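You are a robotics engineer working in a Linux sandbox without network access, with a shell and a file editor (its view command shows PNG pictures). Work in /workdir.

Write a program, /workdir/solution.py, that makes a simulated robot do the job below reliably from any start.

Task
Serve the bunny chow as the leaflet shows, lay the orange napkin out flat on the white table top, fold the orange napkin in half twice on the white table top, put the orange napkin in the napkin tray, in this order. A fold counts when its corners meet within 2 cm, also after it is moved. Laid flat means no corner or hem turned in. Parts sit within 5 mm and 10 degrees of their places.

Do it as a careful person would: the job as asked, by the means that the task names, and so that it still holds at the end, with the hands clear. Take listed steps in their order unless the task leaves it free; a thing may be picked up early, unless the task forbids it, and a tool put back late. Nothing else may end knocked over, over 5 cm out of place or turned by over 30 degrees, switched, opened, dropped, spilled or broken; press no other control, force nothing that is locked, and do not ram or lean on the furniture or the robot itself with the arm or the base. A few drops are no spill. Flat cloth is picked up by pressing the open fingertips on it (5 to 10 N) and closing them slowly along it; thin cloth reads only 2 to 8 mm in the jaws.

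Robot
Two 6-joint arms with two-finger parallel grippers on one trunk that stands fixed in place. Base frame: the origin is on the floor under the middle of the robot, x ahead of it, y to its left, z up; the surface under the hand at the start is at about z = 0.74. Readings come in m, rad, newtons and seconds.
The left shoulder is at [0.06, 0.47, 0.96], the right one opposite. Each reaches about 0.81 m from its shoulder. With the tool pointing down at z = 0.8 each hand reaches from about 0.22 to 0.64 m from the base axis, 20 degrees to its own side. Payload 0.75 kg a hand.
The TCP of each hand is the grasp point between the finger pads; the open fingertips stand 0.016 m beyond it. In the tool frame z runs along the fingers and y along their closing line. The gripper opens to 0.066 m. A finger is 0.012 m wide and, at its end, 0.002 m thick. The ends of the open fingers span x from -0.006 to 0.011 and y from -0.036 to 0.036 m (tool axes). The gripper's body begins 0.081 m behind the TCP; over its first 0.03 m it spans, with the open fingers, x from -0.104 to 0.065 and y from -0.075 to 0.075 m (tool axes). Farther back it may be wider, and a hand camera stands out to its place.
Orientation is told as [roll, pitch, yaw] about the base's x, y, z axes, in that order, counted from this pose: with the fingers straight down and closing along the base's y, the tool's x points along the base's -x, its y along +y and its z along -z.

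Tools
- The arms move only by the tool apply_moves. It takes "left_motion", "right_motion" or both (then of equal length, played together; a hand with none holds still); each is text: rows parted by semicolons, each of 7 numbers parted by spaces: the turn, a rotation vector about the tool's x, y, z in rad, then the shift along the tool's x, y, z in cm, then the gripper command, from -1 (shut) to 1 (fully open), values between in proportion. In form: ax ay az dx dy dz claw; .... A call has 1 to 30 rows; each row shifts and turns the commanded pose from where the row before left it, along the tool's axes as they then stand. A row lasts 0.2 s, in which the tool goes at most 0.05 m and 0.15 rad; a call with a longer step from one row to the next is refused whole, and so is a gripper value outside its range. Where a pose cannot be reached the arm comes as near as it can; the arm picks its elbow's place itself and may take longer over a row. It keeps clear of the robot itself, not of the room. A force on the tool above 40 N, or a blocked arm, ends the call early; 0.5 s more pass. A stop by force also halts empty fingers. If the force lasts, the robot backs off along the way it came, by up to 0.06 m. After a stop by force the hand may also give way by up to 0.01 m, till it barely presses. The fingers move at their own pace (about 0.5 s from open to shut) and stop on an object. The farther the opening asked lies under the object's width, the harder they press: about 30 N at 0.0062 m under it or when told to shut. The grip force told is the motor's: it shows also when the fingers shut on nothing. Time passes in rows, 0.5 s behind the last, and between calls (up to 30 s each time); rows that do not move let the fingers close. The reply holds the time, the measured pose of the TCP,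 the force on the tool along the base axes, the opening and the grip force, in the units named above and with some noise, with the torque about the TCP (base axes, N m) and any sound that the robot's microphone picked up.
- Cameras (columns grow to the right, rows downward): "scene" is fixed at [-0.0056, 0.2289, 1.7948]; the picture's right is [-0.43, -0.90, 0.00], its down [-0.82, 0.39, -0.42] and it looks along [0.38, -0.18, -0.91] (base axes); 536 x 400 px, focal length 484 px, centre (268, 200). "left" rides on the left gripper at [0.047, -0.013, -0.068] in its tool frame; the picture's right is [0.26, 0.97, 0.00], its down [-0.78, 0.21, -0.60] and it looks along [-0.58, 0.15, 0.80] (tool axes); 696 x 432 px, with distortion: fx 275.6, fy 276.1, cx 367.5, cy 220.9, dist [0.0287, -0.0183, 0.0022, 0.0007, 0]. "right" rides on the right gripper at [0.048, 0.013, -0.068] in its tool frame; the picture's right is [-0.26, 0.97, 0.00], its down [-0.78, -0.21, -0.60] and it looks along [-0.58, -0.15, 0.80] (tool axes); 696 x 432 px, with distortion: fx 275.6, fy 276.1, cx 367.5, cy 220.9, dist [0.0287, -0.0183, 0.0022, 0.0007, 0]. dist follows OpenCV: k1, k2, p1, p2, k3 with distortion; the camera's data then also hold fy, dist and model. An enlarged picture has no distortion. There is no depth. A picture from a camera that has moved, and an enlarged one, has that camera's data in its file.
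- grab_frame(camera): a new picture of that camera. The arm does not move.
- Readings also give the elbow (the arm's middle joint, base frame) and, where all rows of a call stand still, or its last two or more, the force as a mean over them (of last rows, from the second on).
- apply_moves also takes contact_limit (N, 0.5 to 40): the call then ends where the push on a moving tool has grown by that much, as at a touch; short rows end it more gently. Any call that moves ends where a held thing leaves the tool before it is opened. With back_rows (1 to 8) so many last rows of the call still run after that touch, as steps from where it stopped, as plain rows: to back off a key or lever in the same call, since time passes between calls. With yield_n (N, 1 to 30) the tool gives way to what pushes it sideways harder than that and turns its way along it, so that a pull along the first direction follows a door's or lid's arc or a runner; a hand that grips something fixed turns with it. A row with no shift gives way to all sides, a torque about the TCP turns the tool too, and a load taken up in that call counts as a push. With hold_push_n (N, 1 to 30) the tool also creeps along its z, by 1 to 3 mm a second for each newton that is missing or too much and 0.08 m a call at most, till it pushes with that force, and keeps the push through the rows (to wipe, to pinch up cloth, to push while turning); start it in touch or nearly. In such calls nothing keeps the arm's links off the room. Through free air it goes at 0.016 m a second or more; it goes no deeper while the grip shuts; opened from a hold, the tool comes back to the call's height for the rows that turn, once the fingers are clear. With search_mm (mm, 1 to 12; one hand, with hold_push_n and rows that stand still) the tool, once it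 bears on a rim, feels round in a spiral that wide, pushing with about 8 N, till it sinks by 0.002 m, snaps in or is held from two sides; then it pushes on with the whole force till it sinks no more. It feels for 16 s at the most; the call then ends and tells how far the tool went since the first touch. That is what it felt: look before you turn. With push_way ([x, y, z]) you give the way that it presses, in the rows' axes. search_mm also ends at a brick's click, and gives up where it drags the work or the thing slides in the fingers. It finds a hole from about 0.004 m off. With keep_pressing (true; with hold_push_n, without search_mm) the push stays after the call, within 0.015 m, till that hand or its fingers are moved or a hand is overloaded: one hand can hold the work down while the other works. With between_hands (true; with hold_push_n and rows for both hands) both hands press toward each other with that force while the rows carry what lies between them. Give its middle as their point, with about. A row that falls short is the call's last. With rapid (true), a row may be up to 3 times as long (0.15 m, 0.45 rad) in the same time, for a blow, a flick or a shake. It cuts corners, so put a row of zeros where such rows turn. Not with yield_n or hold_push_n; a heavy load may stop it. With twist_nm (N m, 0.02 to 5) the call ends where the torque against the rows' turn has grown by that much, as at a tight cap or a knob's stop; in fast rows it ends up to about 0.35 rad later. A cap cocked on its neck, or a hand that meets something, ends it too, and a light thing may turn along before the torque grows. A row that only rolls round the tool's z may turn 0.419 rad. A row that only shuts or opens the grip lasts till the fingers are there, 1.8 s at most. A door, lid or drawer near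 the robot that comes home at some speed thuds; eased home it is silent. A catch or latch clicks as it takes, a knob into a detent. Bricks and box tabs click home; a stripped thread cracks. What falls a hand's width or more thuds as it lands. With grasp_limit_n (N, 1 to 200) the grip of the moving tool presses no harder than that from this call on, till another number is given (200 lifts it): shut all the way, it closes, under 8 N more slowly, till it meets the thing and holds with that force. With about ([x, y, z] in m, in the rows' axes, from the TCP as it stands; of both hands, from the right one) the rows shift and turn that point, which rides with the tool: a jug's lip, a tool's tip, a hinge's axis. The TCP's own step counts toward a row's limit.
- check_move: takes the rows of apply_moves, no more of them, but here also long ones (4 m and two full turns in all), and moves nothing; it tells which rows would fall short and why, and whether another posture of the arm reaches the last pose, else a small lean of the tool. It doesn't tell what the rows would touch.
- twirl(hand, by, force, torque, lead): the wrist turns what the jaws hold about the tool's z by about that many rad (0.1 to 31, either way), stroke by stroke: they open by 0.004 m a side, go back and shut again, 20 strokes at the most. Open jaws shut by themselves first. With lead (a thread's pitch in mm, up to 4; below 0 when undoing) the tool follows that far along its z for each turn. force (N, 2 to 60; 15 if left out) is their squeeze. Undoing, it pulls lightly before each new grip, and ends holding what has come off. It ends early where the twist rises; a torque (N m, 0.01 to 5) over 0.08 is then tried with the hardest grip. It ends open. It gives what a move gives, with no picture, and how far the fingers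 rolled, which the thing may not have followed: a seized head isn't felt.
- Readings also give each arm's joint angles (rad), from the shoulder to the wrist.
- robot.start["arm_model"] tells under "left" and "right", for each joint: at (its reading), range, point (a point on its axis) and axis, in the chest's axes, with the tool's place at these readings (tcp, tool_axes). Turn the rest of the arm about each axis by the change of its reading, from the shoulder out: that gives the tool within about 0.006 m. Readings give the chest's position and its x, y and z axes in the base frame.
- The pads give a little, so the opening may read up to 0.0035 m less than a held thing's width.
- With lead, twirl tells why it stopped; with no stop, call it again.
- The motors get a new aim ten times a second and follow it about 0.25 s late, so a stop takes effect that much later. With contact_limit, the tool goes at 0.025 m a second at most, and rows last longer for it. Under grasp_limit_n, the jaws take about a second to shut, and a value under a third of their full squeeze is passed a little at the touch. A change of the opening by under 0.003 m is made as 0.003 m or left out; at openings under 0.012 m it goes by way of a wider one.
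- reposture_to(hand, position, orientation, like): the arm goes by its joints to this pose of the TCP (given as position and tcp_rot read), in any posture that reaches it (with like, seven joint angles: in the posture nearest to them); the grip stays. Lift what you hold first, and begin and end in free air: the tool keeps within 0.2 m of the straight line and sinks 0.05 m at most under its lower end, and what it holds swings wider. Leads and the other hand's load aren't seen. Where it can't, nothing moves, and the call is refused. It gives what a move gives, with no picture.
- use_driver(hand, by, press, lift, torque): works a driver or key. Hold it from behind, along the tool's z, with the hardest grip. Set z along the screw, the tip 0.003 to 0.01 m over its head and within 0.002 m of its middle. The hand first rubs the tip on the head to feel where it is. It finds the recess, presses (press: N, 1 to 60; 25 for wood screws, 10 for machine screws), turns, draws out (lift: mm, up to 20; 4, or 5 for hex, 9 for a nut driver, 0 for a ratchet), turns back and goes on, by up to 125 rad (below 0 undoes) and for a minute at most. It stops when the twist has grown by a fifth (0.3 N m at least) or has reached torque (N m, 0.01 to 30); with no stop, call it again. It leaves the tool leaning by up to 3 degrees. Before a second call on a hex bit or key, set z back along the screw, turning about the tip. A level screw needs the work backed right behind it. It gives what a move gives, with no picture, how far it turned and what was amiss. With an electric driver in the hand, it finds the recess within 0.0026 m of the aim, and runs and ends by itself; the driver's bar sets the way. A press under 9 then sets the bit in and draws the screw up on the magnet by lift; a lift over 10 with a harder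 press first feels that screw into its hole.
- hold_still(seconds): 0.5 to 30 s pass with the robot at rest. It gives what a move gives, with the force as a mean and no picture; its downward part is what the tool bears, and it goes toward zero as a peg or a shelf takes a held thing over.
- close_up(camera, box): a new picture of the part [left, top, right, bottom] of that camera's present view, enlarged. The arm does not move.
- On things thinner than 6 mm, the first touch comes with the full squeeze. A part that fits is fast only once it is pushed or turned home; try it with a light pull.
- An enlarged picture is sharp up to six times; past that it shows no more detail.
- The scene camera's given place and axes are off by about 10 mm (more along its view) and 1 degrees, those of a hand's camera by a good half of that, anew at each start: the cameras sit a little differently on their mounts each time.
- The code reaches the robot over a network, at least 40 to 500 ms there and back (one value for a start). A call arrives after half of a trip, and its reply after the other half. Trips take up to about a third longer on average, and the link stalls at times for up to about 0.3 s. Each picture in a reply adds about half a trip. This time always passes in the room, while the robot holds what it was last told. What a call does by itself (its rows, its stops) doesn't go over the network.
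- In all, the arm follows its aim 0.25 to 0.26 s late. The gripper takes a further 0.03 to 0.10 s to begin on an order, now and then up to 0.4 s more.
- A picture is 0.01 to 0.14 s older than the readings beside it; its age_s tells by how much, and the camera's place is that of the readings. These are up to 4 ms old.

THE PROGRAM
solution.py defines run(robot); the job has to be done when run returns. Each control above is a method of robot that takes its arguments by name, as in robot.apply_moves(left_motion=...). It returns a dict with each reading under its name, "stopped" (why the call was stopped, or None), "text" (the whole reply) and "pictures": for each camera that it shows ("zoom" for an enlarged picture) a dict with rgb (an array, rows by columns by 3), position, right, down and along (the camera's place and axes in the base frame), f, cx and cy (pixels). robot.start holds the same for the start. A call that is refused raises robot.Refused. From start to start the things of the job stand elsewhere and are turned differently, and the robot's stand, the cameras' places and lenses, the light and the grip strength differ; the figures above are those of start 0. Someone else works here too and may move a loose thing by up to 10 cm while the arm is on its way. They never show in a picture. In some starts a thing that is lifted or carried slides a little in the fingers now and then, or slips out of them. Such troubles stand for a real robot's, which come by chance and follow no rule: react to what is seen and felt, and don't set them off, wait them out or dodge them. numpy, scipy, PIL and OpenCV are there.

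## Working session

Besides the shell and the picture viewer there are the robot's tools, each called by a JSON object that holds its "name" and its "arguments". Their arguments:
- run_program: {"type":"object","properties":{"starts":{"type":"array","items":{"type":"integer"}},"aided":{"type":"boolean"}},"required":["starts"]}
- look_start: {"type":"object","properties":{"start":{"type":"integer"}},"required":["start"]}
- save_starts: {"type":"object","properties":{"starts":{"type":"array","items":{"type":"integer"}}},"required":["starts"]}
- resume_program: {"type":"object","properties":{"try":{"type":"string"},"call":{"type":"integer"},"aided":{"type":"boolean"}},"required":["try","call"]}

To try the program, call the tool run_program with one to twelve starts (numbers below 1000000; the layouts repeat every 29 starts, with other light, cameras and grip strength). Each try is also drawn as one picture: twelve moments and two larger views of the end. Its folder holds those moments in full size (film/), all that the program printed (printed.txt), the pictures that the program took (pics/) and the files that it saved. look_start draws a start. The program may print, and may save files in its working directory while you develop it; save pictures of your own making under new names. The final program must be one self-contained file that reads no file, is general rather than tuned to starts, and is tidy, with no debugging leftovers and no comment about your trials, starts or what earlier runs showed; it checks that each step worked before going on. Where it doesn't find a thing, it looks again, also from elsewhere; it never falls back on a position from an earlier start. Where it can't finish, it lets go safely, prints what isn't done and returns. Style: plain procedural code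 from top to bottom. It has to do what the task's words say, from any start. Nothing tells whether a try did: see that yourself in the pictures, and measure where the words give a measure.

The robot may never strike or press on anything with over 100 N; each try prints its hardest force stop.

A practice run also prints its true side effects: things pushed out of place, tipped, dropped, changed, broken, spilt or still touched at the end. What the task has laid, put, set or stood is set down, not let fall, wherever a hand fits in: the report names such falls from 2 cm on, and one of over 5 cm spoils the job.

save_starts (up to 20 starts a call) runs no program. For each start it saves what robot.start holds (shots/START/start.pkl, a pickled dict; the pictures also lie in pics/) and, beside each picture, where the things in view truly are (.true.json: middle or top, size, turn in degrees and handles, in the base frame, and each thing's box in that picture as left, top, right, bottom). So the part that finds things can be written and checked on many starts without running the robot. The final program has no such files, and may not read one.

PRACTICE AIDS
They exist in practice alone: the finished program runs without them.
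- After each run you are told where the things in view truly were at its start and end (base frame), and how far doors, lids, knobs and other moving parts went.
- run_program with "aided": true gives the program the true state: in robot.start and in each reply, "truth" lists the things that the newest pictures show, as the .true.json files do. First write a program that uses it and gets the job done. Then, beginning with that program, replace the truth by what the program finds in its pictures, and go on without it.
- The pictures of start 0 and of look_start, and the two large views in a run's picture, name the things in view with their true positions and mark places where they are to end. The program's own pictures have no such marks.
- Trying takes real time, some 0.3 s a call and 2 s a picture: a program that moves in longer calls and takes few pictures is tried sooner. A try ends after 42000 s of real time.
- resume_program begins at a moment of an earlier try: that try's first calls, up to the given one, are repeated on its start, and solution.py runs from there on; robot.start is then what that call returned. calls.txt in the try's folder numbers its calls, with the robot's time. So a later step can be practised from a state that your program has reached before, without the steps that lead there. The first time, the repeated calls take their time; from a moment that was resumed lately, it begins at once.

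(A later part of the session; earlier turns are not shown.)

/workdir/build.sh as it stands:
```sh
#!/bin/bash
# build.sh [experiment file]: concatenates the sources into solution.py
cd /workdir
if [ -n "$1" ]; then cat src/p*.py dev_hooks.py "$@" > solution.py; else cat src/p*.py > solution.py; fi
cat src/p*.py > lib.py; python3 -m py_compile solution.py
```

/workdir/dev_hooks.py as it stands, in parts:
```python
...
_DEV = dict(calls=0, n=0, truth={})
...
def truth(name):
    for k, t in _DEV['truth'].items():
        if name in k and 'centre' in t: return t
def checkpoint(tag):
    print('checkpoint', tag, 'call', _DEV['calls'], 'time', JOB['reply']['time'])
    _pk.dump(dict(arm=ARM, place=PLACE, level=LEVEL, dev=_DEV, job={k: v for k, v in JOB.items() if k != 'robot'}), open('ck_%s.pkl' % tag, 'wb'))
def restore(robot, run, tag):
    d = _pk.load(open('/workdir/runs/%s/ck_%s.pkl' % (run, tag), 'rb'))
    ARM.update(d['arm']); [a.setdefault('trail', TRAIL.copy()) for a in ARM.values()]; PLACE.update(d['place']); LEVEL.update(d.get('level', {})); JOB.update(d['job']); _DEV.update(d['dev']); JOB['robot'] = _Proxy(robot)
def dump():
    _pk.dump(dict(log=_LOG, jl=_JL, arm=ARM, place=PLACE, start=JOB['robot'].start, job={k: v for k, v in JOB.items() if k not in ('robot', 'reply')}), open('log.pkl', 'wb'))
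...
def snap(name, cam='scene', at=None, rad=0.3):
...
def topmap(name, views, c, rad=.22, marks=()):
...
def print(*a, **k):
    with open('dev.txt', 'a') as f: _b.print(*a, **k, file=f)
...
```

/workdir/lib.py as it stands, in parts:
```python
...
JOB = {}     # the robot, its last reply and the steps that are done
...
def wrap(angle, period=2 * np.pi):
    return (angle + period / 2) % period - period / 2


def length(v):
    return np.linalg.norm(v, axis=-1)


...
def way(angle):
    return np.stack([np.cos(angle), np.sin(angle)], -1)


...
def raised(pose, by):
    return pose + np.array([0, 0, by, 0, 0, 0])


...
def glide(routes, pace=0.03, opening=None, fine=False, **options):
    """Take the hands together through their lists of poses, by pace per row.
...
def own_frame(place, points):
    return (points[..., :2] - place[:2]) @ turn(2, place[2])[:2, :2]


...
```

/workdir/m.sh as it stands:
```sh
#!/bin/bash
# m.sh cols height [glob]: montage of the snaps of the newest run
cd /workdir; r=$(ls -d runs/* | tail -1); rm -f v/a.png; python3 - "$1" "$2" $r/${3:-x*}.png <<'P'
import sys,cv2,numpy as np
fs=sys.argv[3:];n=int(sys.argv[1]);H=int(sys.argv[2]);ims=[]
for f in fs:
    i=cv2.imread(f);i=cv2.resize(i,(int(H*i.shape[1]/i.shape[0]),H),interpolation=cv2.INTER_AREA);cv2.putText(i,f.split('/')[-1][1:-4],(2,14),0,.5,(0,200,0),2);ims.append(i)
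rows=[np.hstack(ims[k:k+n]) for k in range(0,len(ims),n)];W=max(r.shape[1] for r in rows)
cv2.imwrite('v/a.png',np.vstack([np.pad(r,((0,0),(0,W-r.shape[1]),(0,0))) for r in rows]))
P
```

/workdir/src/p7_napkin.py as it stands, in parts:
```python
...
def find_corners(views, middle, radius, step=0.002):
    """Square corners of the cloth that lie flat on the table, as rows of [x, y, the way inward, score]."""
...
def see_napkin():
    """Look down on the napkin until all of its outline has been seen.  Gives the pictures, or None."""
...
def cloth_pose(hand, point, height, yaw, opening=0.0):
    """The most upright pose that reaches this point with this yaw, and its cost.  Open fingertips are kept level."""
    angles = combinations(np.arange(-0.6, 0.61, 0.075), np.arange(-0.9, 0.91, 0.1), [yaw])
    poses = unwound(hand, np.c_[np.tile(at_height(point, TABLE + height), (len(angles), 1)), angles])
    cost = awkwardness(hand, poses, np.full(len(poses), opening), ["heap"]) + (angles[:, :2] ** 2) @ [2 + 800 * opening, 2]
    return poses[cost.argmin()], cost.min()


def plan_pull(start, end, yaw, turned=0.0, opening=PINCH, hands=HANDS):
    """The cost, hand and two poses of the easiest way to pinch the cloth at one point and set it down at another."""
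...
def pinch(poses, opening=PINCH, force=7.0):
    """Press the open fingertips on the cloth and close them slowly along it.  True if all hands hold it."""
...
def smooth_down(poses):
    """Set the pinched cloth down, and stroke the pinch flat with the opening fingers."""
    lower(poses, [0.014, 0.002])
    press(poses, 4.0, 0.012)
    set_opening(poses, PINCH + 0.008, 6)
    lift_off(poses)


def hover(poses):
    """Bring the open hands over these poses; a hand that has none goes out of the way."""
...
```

{"name": "resume_program", "arguments": {"try": "053_start8", "call": 323, "aided": true}}

```text
start 8: the program ran to its end; ended at 561 s after 32 calls; force stops 0; side effects: none; picture: runs/054_start8/film.png
truly, at the start (base frame, m): serving board middle [0.293, -0.067, 0.748], turned -87.0 degrees; curry-filled loaf middle [0.48, -0.174, 0.77], turned 85.0 degrees; bread plug middle [0.311, -0.301, 0.752], turned -95.0 degrees; sambal spoon middle [0.503, -0.043, 0.746], turned 108.0 degrees; carrot sambal dish middle [0.516, -0.353, 0.756], turned -104.0 degrees; chutney dish middle [0.562, -0.154, 0.756], turned 70.0 degrees; raita dish middle [0.31, -0.38, 0.756], turned 47.0 degrees; orange napkin middle [0.455, 0.181, 0.76], its own corners [[0.439, 0.205, 0.74], [0.402, 0.144, 0.758], [0.46, 0.046, 0.741], [0.534, 0.232, 0.742]], 27% lying open; white table top top [0.506, 0.04, 0.74], turned -90.0 degrees; tray top [0.357, 0.433, 0.745], turned -79.0 degrees; leaflet middle [0.707, -0.158, 0.873], turned -91.0 degrees; napkin tray middle [0.357, 0.433, 0.754], turned -79.0 degrees
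truly, at the end (base frame, m): serving board middle [0.327, -0.288, 0.748], turned -83.0 degrees; curry-filled loaf middle [0.319, -0.225, 0.779], turned -83.0 degrees; bread plug middle [0.32, -0.227, 0.812], turned 97.0 degrees; sambal spoon middle [0.275, -0.337, 0.755], turned -83.0 degrees; carrot sambal dish middle [0.377, -0.293, 0.765], turned -159.0 degrees; chutney dish middle [0.386, -0.356, 0.765], turned -2.0 degrees; raita dish middle [0.328, -0.332, 0.765], turned 113.0 degrees; orange napkin middle [0.39, 0.032, 0.744], its own corners [[0.293, 0.146, 0.741], [0.253, -0.1, 0.741], [0.512, -0.111, 0.762], [0.516, 0.161, 0.744]], 81% lying open; white table top top [0.506, 0.04, 0.74], turned -90.0 degrees; tray top [0.357, 0.433, 0.745], turned -79.0 degrees; leaflet middle [0.707, -0.158, 0.873], turned -91.0 degrees
```

```bash
cd /workdir; cat $(ls -d runs/* | tail -1)/dev.txt | cut -c1-260; ./m.sh 3 380
```

```text
0.23150534912002407
 nap [[0.255, 0.165, 0.814], [0.242, -0.089, 0.801], [0.246, -0.086, 1.079], [0.25, 0.156, 1.031]] 0.12 1.079 [0.255 0.278 0.247 0.217] {}
 nap [[0.212, 0.18, 0.799], [0.198, -0.085, 0.779], [0.215, -0.083, 1.056], [0.213, 0.154, 1.014]] 0.12 1.056 [0.266 0.278 0.241 0.217] {}
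checkpoint hang call 331 time 520.8
 nap [[0.28, 0.154, 0.741], [0.249, -0.089, 0.742], [0.295, -0.082, 0.965], [0.296, 0.154, 0.92]] 0.2 0.965 [0.245 0.228 0.24  0.18 ] {}
 nap [[0.284, 0.152, 0.741], [0.25, -0.09, 0.741], [0.379, -0.082, 0.879], [0.377, 0.155, 0.834]] 0.41 0.879 [0.244 0.189 0.241 0.132] {}
 nap [[0.289, 0.148, 0.741], [0.247, -0.093, 0.741], [0.489, -0.083, 0.768], [0.49, 0.163, 0.741]] 0.73 0.772 [0.245 0.244 0.247 0.202] {}
top nap [[0.293, 0.146, 0.741], [0.253, -0.1, 0.741], [0.512, -0.111, 0.762], [0.516, 0.161, 0.744]] 0.81 0.768 [0.249 0.26  0.273 0.224] {}
checkpoint laid call 355 time 560.8
```

View /workdir/v/a.png

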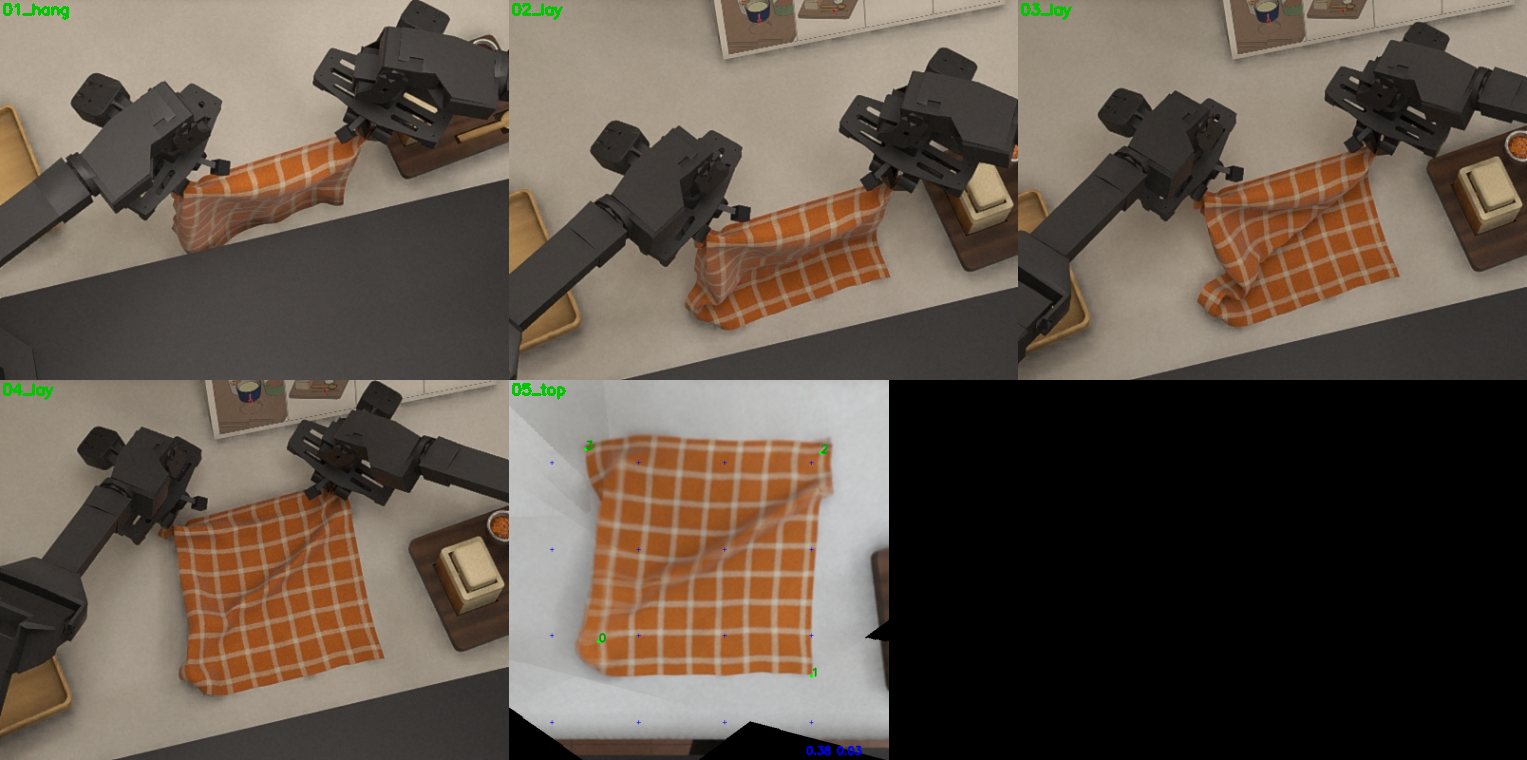

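```bash
cd /workdir; cat >> src/p7_napkin.py <<'P'


DIAGONALS = np.pi / 4 + np.arange(4) * np.pi / 2


def cloth_box():
    """The middle and the turn of the smallest rectangle around the napkin."""
    middle, _, degrees = cv2.minAreaRect((JOB["cloth"] * 1000).astype(np.float32))
    return np.r_[np.array(middle) / 1000, wrap(np.radians(degrees), np.pi / 2)]


def spread_corners(views):
    """The four corners of the spread napkin; where one is turned in, the middle of the fold with a score of 0."""
    box = cloth_box()
    found, corners = find_corners(views, box[:2], 0.24), []
    for outward in box[2] + DIAGONALS:
        out, aside = own_frame(np.r_[box[:2], outward], JOB["cloth"]).T
        tip = JOB["cloth"][out.argmax()]
        near = found[(length(found[:, :2] - tip) < 0.016) & (np.abs(wrap(found[:, 2] - outward - np.pi)) < 0.5)]
        corners.append(near[0] if len(near) else np.r_[JOB["cloth"][(out - 0.25 * np.abs(aside)).argmax()], outward + np.pi, 0.0])
    return np.array(corners)
P
cat > ex.py <<'P'
def resume(robot, base, tag):
    restore(robot, base + '_' + _os.getcwd().split('_')[-1], tag); _DEV['n'] = 0
def nap(tag=''):
    n = truth('orange napkin'); C = np.array(n['own_corners'])
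    print(tag, ' '.join('%d,%d,%d' % (c[0] * 1e3, c[1] * 1e3, round(c[2] * 1e3 - 740)) for c in C), 'open', n['lies_open'], 'top', round(n['top_z'] * 1e3 - 740), 'd01,12,23,30,02,13', [int(round(1000*np.linalg.norm(C[a] - C[b]))) for a,b in ((0,1),(1,2),(2,3),(3,0),(0,2),(1,3))]); return C
def top(name='top'):
    vs=see_napkin();nap(name);Q=spread_corners(vs);topmap(name,vs,cloth_box()[:2],marks=Q[:,:2]);print('   Q',Q[:,3].round(2),(length(Q[:,:2]-np.roll(Q[:,:2],1,0))*1e3).round(),'area %.3f'%(cv2.contourArea((JOB['cloth']*1e3).astype(np.float32))/298**2));return vs,Q
P
cat > e11.py <<'P'
def run(robot):
    resume(robot,'054','laid')
    try:
        vs,Q=top();c=Q[1];box=cloth_box()
        p=c[:2]+.035*way(c[2]);ideal=JOB['spot']+(.298*.707-.08)*way(c[2]+np.pi)
        cost,h,first,last=plan_pull(p,ideal,c[2]);print(cost,h,first,last,ideal)
        hover({h:first});pinch({h:first})
        def go(s,z): return cloth_pose(h,p+s*way(c[2]),z,first[5])[0]
        glide({h:go(0,.1)},pace=.015);snap('up',at=[*p,.78],rad=.15);snap('up',h);nap()
        glide({h:[go(.03,.075),go(.08,.015)]},pace=.012);snap('in',at=[*p,.78],rad=.15);snap('in',h);nap()
        glide({h:raised(last,.012)},pace=.012);snap('out',h);nap()
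        smooth_down({h:last});top();checkpoint('a')
    finally: dump()
P
./build.sh ex.py e11.py
```

```text
(no output)
```

{"name": "resume_program", "arguments": {"try": "054_start8", "call": 355, "aided": true}}

```text
start 8: the program ran to its end; ended at 617 s after 39 calls; force stops 0; side effects: none; picture: runs/055_start8/film.png
truly, at the start (base frame, m): serving board middle [0.293, -0.067, 0.748], turned -87.0 degrees; curry-filled loaf middle [0.48, -0.174, 0.77], turned 85.0 degrees; bread plug middle [0.311, -0.301, 0.752], turned -95.0 degrees; sambal spoon middle [0.503, -0.043, 0.746], turned 108.0 degrees; carrot sambal dish middle [0.516, -0.353, 0.756], turned -104.0 degrees; chutney dish middle [0.562, -0.154, 0.756], turned 70.0 degrees; raita dish middle [0.31, -0.38, 0.756], turned 47.0 degrees; orange napkin middle [0.455, 0.181, 0.76], its own corners [[0.439, 0.205, 0.74], [0.402, 0.144, 0.758], [0.46, 0.046, 0.741], [0.534, 0.232, 0.742]], 27% lying open; white table top top [0.506, 0.04, 0.74], turned -90.0 degrees; tray top [0.357, 0.433, 0.745], turned -79.0 degrees; leaflet middle [0.707, -0.158, 0.873], turned -91.0 degrees; napkin tray middle [0.357, 0.433, 0.754], turned -79.0 degrees
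truly, at the end (base frame, m): serving board middle [0.327, -0.288, 0.748], turned -83.0 degrees; curry-filled loaf middle [0.319, -0.225, 0.779], turned -83.0 degrees; bread plug middle [0.32, -0.227, 0.812], turned 97.0 degrees; sambal spoon middle [0.275, -0.337, 0.755], turned -83.0 degrees; carrot sambal dish middle [0.377, -0.293, 0.765], turned -159.0 degrees; chutney dish middle [0.386, -0.356, 0.765], turned -2.0 degrees; raita dish middle [0.328, -0.332, 0.765], turned 113.0 degrees; orange napkin middle [0.335, 0.089, 0.745], its own corners [[0.263, 0.169, 0.741], [0.18, 0.004, 0.741], [0.452, -0.052, 0.76], [0.449, 0.221, 0.743]], 68% lying open; white table top top [0.506, 0.04, 0.74], turned -90.0 degrees; tray top [0.357, 0.433, 0.745], turned -79.0 degrees
```

```bash
cd /workdir; cat $(ls -d runs/* | tail -1)/dev.txt | cut -c1-260; ./m.sh 4 300
```

```text
top 293,146,1 253,-100,1 512,-111,22 516,161,4 open 0.81 top 28 d01,12,23,30,02,13 [249, 260, 273, 224, 338, 371]
   Q [0.8  0.   0.99 0.7 ] [284. 252. 263. 271.] area 0.797
4.9007983736855354e-30 left [ 0.2927  0.1353  0.74   -0.     -0.     -0.8259] [ 0.2874  0.1261  0.74   -0.     -0.     -0.8259] [0.2874 0.1261]
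   touch [(array([ 2.3, -1.1,  2. ]), 7.1)] gap [0.0034]
 265,170,80 225,-48,1 500,-99,20 495,176,4 open 0.75 top 105 d01,12,23,30,02,13 [235, 280, 276, 242, 362, 351]
 323,116,14 227,-37,1 500,-98,20 494,176,4 open 0.66 top 39 d01,12,23,30,02,13 [181, 280, 275, 181, 278, 342]
 269,166,9 182,3,1 453,-51,20 443,220,4 open 0.65 top 35 d01,12,23,30,02,13 [185, 277, 272, 182, 285, 339]
top 263,169,1 180,4,1 452,-52,20 449,221,3 open 0.68 top 30 d01,12,23,30,02,13 [185, 278, 274, 193, 291, 346]
   Q [0.67 0.   0.78 0.53] [284. 215. 175. 281.] area 0.665
checkpoint a call 394 time 617.2
```

View /workdir/v/a.png

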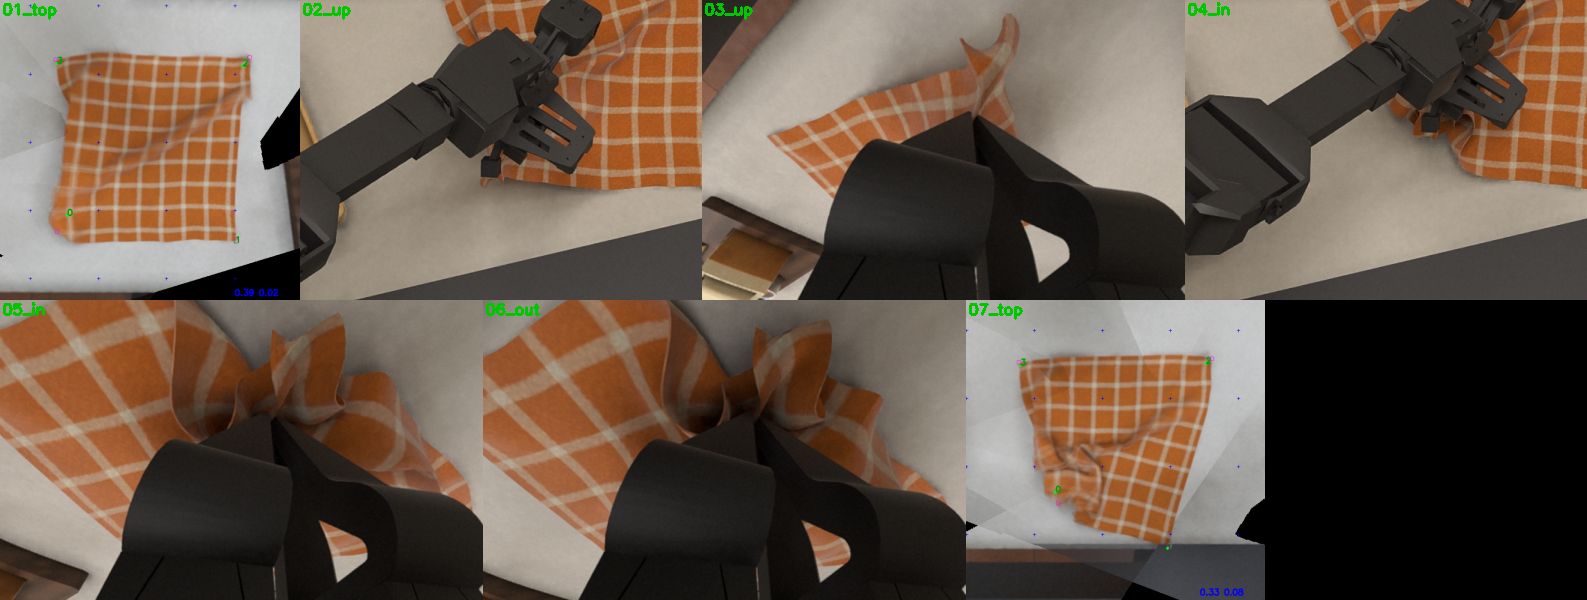

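```bash
cd /workdir && ls && cat build.sh && wc -l src/*.py && cat src/p1_arms.py
```

```text
D0.pkl
D15.pkl
D17.pkl
D8.pkl
__pycache__
build.sh
cal.py
cams4.pkl
dev_hooks.py
dv.py
e1.py
e10.py
e11.py
e2.py
e3.py
e4.py
e5.py
e6.py
e7.py
e8.py
e9.py
ex.py
ex_cloth.py
lay.py
lib.py
lv.py
m.sh
mont.py
off.py
pics
runs
shots
solution.py
src
start0
t1.py
t10.py
t11.py
t12.py
t13.py
t14.py
t15.py
t16.py
t17.py
t18.py
t19.py
t2.py
t20.py
t21.py
t22.py
t23.py
t24.py
t25.py
t3.py
t4.py
t4b.py
t5.py
t6.py
t7.py
t8.py
t9.py
v
xl.py
#!/bin/bash
# build.sh [experiment file]: concatenates the sources into solution.py
cd /workdir
if [ -n "$1" ]; then cat src/p*.py dev_hooks.py "$@" > solution.py; else cat src/p*.py > solution.py; fi
cat src/p*.py > lib.py; python3 -m py_compile solution.py
  285 src/p1_arms.py
  460 src/p2_sight.py
  165 src/p3_survey.py
  125 src/p4_room.py
  441 src/p5_serve.py
   72 src/p6_board.py
  196 src/p7_napkin.py
 1744 total
"""Serve the bunny chow, spread the napkin, fold it twice and put it in its tray.

Lengths are in metres, angles in radians.  A pose of a hand is
[x, y, z, roll, pitch, yaw], with x, y, z the point between its fingertips.
"""
import cv2
import numpy as np
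from scipy import ndimage
from scipy.optimize import least_squares
from scipy.spatial.transform import Rotation

HANDS = ("left", "right")
SIDE = {"left": 1.0, "right": -1.0}
TABLE = 0.74
OPENING = 0.066
TIP = np.array([0.0035, 0.0, 0.016])
DOWN = np.diag([-1.0, 1.0, -1.0])
FLANGE = np.array([[0.0, 0.0, 1.0], [0.0, 1.0, 0.0], [-1.0, 0.0, 0.0]])
UPPER_ARM, ELBOW_BEND, FOREARM, WRIST = np.hypot(0.3, 0.06), np.arctan2(0.06, 0.3), 0.3, 0.2
JOINT_LOW = np.array([-2.9, -1.7, 0.2, -2.0, 0.22, -2.9])
JOINT_HIGH = np.array([2.9, 1.15, 2.95, 2.0, 2.1, 2.9])
# A first guess of how far each joint trails its command when it runs backward and forward.
TRAIL = np.array([[-0.002, -0.015, -0.008, -0.002, -0.005, -0.002], [0.002, 0.0, 0.0, 0.002, 0.0, 0.002]])

JOB = {}     # the robot, its last reply and the steps that are done
ARM = {}     # for each hand: its calibration and what it was last told
PLACE = {}   # for each thing: [x, y, yaw], as last seen
LEVEL = {}   # for each thing that is not on the table top itself: the height of its underside


# ---------------------------------------------------------------- geometry

def turn(axis, angle):
    """Rotation matrices about the x (0), y (1) or z (2) axis."""
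    angle = np.asarray(angle, float)
    i, j = (axis + 1) % 3, (axis + 2) % 3
    m = np.zeros(angle.shape + (3, 3))
    m[..., axis, axis] = 1.0
    m[..., i, i] = m[..., j, j] = np.cos(angle)
    m[..., j, i] = np.sin(angle)
    m[..., i, j] = -np.sin(angle)
    return m


def spin(vector):
    return Rotation.from_rotvec(vector).as_matrix()


def spin_of(matrix):
    return Rotation.from_matrix(matrix).as_rotvec()


def wrap(angle, period=2 * np.pi):
    return (angle + period / 2) % period - period / 2


def length(v):
    return np.linalg.norm(v, axis=-1)


def unit(v):
    return v / np.maximum(length(v), 1e-9)[..., None]


def heading(v):
    return np.arctan2(v[..., 1], v[..., 0])


def way(angle):
    return np.stack([np.cos(angle), np.sin(angle)], -1)


def at_height(xy, z):
    xy = np.asarray(xy, float)[..., :2]
    return np.concatenate([xy, np.broadcast_to(z, xy.shape[:-1])[..., None]], -1)


def attitude(pose):
    """The tool's axes (as columns) at these poses."""
    return turn(2, pose[..., 5]) @ turn(1, pose[..., 4]) @ turn(0, pose[..., 3]) @ DOWN


def make_pose(hand, point, axes):
    """The pose with this point and these axes, its yaw on the turn the wrist can take."""
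    pose = np.r_[point, Rotation.from_matrix(axes @ DOWN).as_euler("xyz")]
    outward = bearing(hand, point)
    pose[5] = outward + wrap(pose[5] - outward)
    return pose


def raised(pose, by):
    return pose + np.array([0, 0, by, 0, 0, 0])


def other(hand):
    return "right" if hand == "left" else "left"


# ---------------------------------------------------------------- arms

def bearing(hand, point):
    return heading(np.asarray(point)[..., :2] - ARM[hand]["shoulder"][:2])


def forward(hand, q):
    """TCP and tool axes for these joint angles."""
    waist = turn(2, q[..., 0])
    upper = waist @ turn(1, q[..., 1] + ELBOW_BEND)
    fore = waist @ turn(1, q[..., 1] + q[..., 2] - np.pi / 2)
    axes = fore @ turn(0, q[..., 3]) @ turn(1, q[..., 4]) @ turn(0, q[..., 5]) @ FLANGE
    tcp = UPPER_ARM * upper[..., 2] + FOREARM * fore[..., 0] + WRIST * axes[..., 2]
    return ARM[hand]["shoulder"] + tcp, axes


def inverse(hand, tcp, axes, longest=UPPER_ARM + FOREARM - 1e-4):
    """Joint angles, elbow up; a pose beyond reach gives the arm stretched towards it."""
    w = tcp - WRIST * axes[..., 2] - ARM[hand]["shoulder"]
    span = np.minimum(length(w), longest)
    rise = np.arctan2(length(w[..., :2]), w[..., 2])
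    upper = rise - np.arccos((UPPER_ARM ** 2 + span ** 2 - FOREARM ** 2) / (2 * UPPER_ARM * span))
    fore = np.arctan2(UPPER_ARM * np.cos(upper) - span * np.cos(rise),
                      span * np.sin(rise) - UPPER_ARM * np.sin(upper))
    m = np.swapaxes(turn(2, heading(w)) @ turn(1, fore), -1, -2) @ axes @ FLANGE.T
    return np.stack([heading(w), upper - ELBOW_BEND, fore - upper + ELBOW_BEND + np.pi / 2,
                     np.arctan2(m[..., 1, 0], -m[..., 2, 0]), np.arccos(np.clip(m[..., 0, 0], -1, 1)),
                     np.arctan2(m[..., 0, 1], m[..., 0, 2])], -1)


def joints_for(hand, pose):
    """The joint readings at which the fingertips truly are at this pose."""
    fault, axes = ARM[hand]["fault"], attitude(pose)
    return inverse(hand, pose[..., :3] - axes @ TIP - fault[6:9], axes, 0.602) - fault[:6]


def true_tool(hand, q, fault):
    """True TCP and axes at these readings.  A fault holds the six joint offsets,
    the shift of the arm's foot, and the shift and turn of the hand's camera."""
    tcp, axes = forward(hand, q + fault[:6])
    return tcp + fault[6:9], axes


def reachable(hand, pose):
    q = joints_for(hand, pose)
    bend = q[..., 2] + ARM[hand]["fault"][2]
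    return ((q > JOINT_LOW) & (q < JOINT_HIGH)).all(-1) & (bend > 0.46)


def read_tool(hand, reply):
    angles = np.r_[0.0, 0.0, 0.0, reply[hand + "_tcp_rot"]]
    return np.array(reply[hand + "_position"], float), attitude(angles)


def read_joints(hand):
    return inverse(hand, *read_tool(hand, JOB["reply"]))


def where(hand):
    """The pose at which the fingertips are now."""
    tcp, axes = true_tool(hand, read_joints(hand), ARM[hand]["fault"])
    return make_pose(hand, tcp + axes @ TIP, axes)


def gap(hand):
    return JOB["reply"][hand + "_finger_gap"]


def begin(robot):
    for state in (JOB, ARM, PLACE, LEVEL):
        state.clear()
    JOB.update(robot=robot, reply=robot.start, done=[])
    for hand in HANDS:
        tcp, axes = read_tool(hand, robot.start)
        picture = robot.start["pictures"][hand]
        shoulder = np.add(robot.start["chest position"], robot.start["arm_model"][hand]["point"][1])
        ARM[hand] = dict(shoulder=shoulder, fault=np.zeros(15), lead=np.zeros(6), trail=TRAIL.copy(), aim=(tcp, axes),
                         opening=gap(hand), white=None, drifted=False,
                         mount=(axes.T @ (picture["position"] - tcp), axes.T @ camera_axes(picture)))
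        ARM[hand]["goal"] = where(hand)


def learn_trail(hand, commands, before):
    """Note how far the joints that ran in this move trail their commands."""
    q = read_joints(hand)
    last_step = commands[-1] - commands[max(len(commands) - 4, 0)]
    for trail, sign in zip(ARM[hand]["trail"], (-1, 1)):
        ran = (sign * (q - before) > 0.008) & (sign * last_step > 0.003)
        trail += 0.35 * np.clip(commands[-1] - q - trail, -0.015, 0.015) * ran


def play(paths, **options):
    """Run rows of [pose, opening] for one or both hands.  True if nothing stopped them."""
    count = max(len(path) for path in paths.values())
    for first in range(0, count, 30):
        motions, commands = {}, {}
        for hand, path in paths.items():
            arm = ARM[hand]
            part = np.asarray(path)[np.minimum(np.arange(first, min(first + 30, count)), len(path) - 1)]
            commands[hand] = np.vstack([inverse(hand, *arm["aim"]), joints_for(hand, part[:, :6]) + arm["lead"]])
            aims = [arm["aim"], *zip(*forward(hand, commands[hand][1:]))]
            rows = [np.r_[spin_of(a.T @ b), a.T @ (q - p) * 100, np.clip(2 * opening / OPENING - 1, -1, 1)]
                    for (p, a), (q, b), opening in zip(aims, aims[1:], part[:, 6])]
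            motions[hand + "_motion"] = ";".join(" ".join("%.5f" % v for v in row) for row in rows)
            arm.update(aim=aims[-1], goal=part[-1, :6], opening=part[-1, 6])
        before = {hand: read_joints(hand) for hand in paths}
        reply = JOB["reply"] = JOB["robot"].apply_moves(**motions, **options)
        for hand in paths:
            if reply["stopped"] or "hold_push_n" in options or any(key.startswith(hand + " hand") for key in reply):
                ARM[hand].update(aim=read_tool(hand, reply), goal=where(hand), lead=np.zeros(6), drifted=True)
            else:
                learn_trail(hand, commands[hand], before[hand])
        if reply["stopped"]:
            return False
    return True


def line(start, end, count, opening):
    """Rows from one pose to another that set off and arrive gently."""
    s = np.arange(1, count + 1) / count
    s = 0.5 * s + 0.25 * (1 - np.cos(np.pi * s))
    return np.c_[start + s[:, None] * (end - start), np.full(count, opening)]


def glide(routes, pace=0.03, opening=None, fine=False, **options):
    """Take the hands together through their lists of poses, by pace per row.
    A fine move keeps the lead that was learnt against the joints' friction."""
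    routes = {hand: np.vstack([ARM[hand]["goal"], route]) for hand, route in routes.items()}
    paths = {hand: [] for hand in routes}
    for leg in range(max(len(route) for route in routes.values()) - 1):
        ends = {hand: route[np.minimum([leg, leg + 1], len(route) - 1)] for hand, route in routes.items()}
        count = max(max(length(b[:3] - a[:3]) / pace, length(b[3:] - a[3:]) / min(0.1, 5 * pace))
                    for a, b in ends.values())
        for hand, (a, b) in ends.items():
            width = ARM[hand]["opening"] if opening is None else opening
            paths[hand].extend(line(a, b, int(count) + 1, width))
    if not fine:
        for hand in routes:
            ARM[hand]["lead"] = np.zeros(6)
    return play(paths, **options)


def creep(poses, pace=0.008):
    """A short, exact move: the command runs ahead of each joint by as much as that joint will trail it."""
    for hand, pose in poses.items():
        arm, q = ARM[hand], read_joints(hand)
        to_go, lag = joints_for(hand, pose) - q, inverse(hand, *arm["aim"]) - q
        back, forth = 0.7 * arm["trail"] + 0.3 * arm["trail"].mean(0)
        lead = np.where(to_go > 0.0015, np.maximum(lag, forth), np.where(to_go < -0.0015, np.minimum(lag, back), lag))
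        arm["lead"] = np.clip(lead, -0.06, 0.06)
    return glide(poses, pace, fine=True)


def trim(hands, within, tries=3):
    """Correct these hands sideways, at the height they have got to."""
    for _ in range(tries):
        misses = {hand: where(hand) - ARM[hand]["goal"] for hand in hands}
        astray = {hand: raised(ARM[hand]["goal"], miss[2]) for hand, miss in misses.items()
                  if length(miss[:2]) > within or length(wrap(miss[3:])) > 0.02}
        if not astray:
            return
        creep(astray)


def renew_aim(hand):
    """After a touch the commanded pose is known only roughly: set it anew, in free air."""
    arm = ARM[hand]
    if arm["drifted"]:
        tcp, axes = arm["aim"]
        try:
            JOB["reply"] = JOB["robot"].reposture_to(
                hand=hand, position=tcp.tolist(), like=JOB["reply"][hand + "_joint angles"],
                orientation=Rotation.from_matrix(axes @ DOWN).as_euler("xyz").tolist())
            arm["drifted"] = False
        except JOB["robot"].Refused:
            pass


def set_opening(hands, opening, rows=1, **options):
    """Move the fingers to this opening in so many rows, with the hands still."""
    steps = np.arange(1, rows + 1) / rows
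    return play({hand: [np.r_[ARM[hand]["goal"], gap(hand) + s * (opening - gap(hand))] for s in steps]
                 for hand in hands}, **options)


def rest_pose(hand):
    return np.array([0.3, 0.46 * SIDE[hand], 1.0, 0.0, 0.0, 0.0])
```

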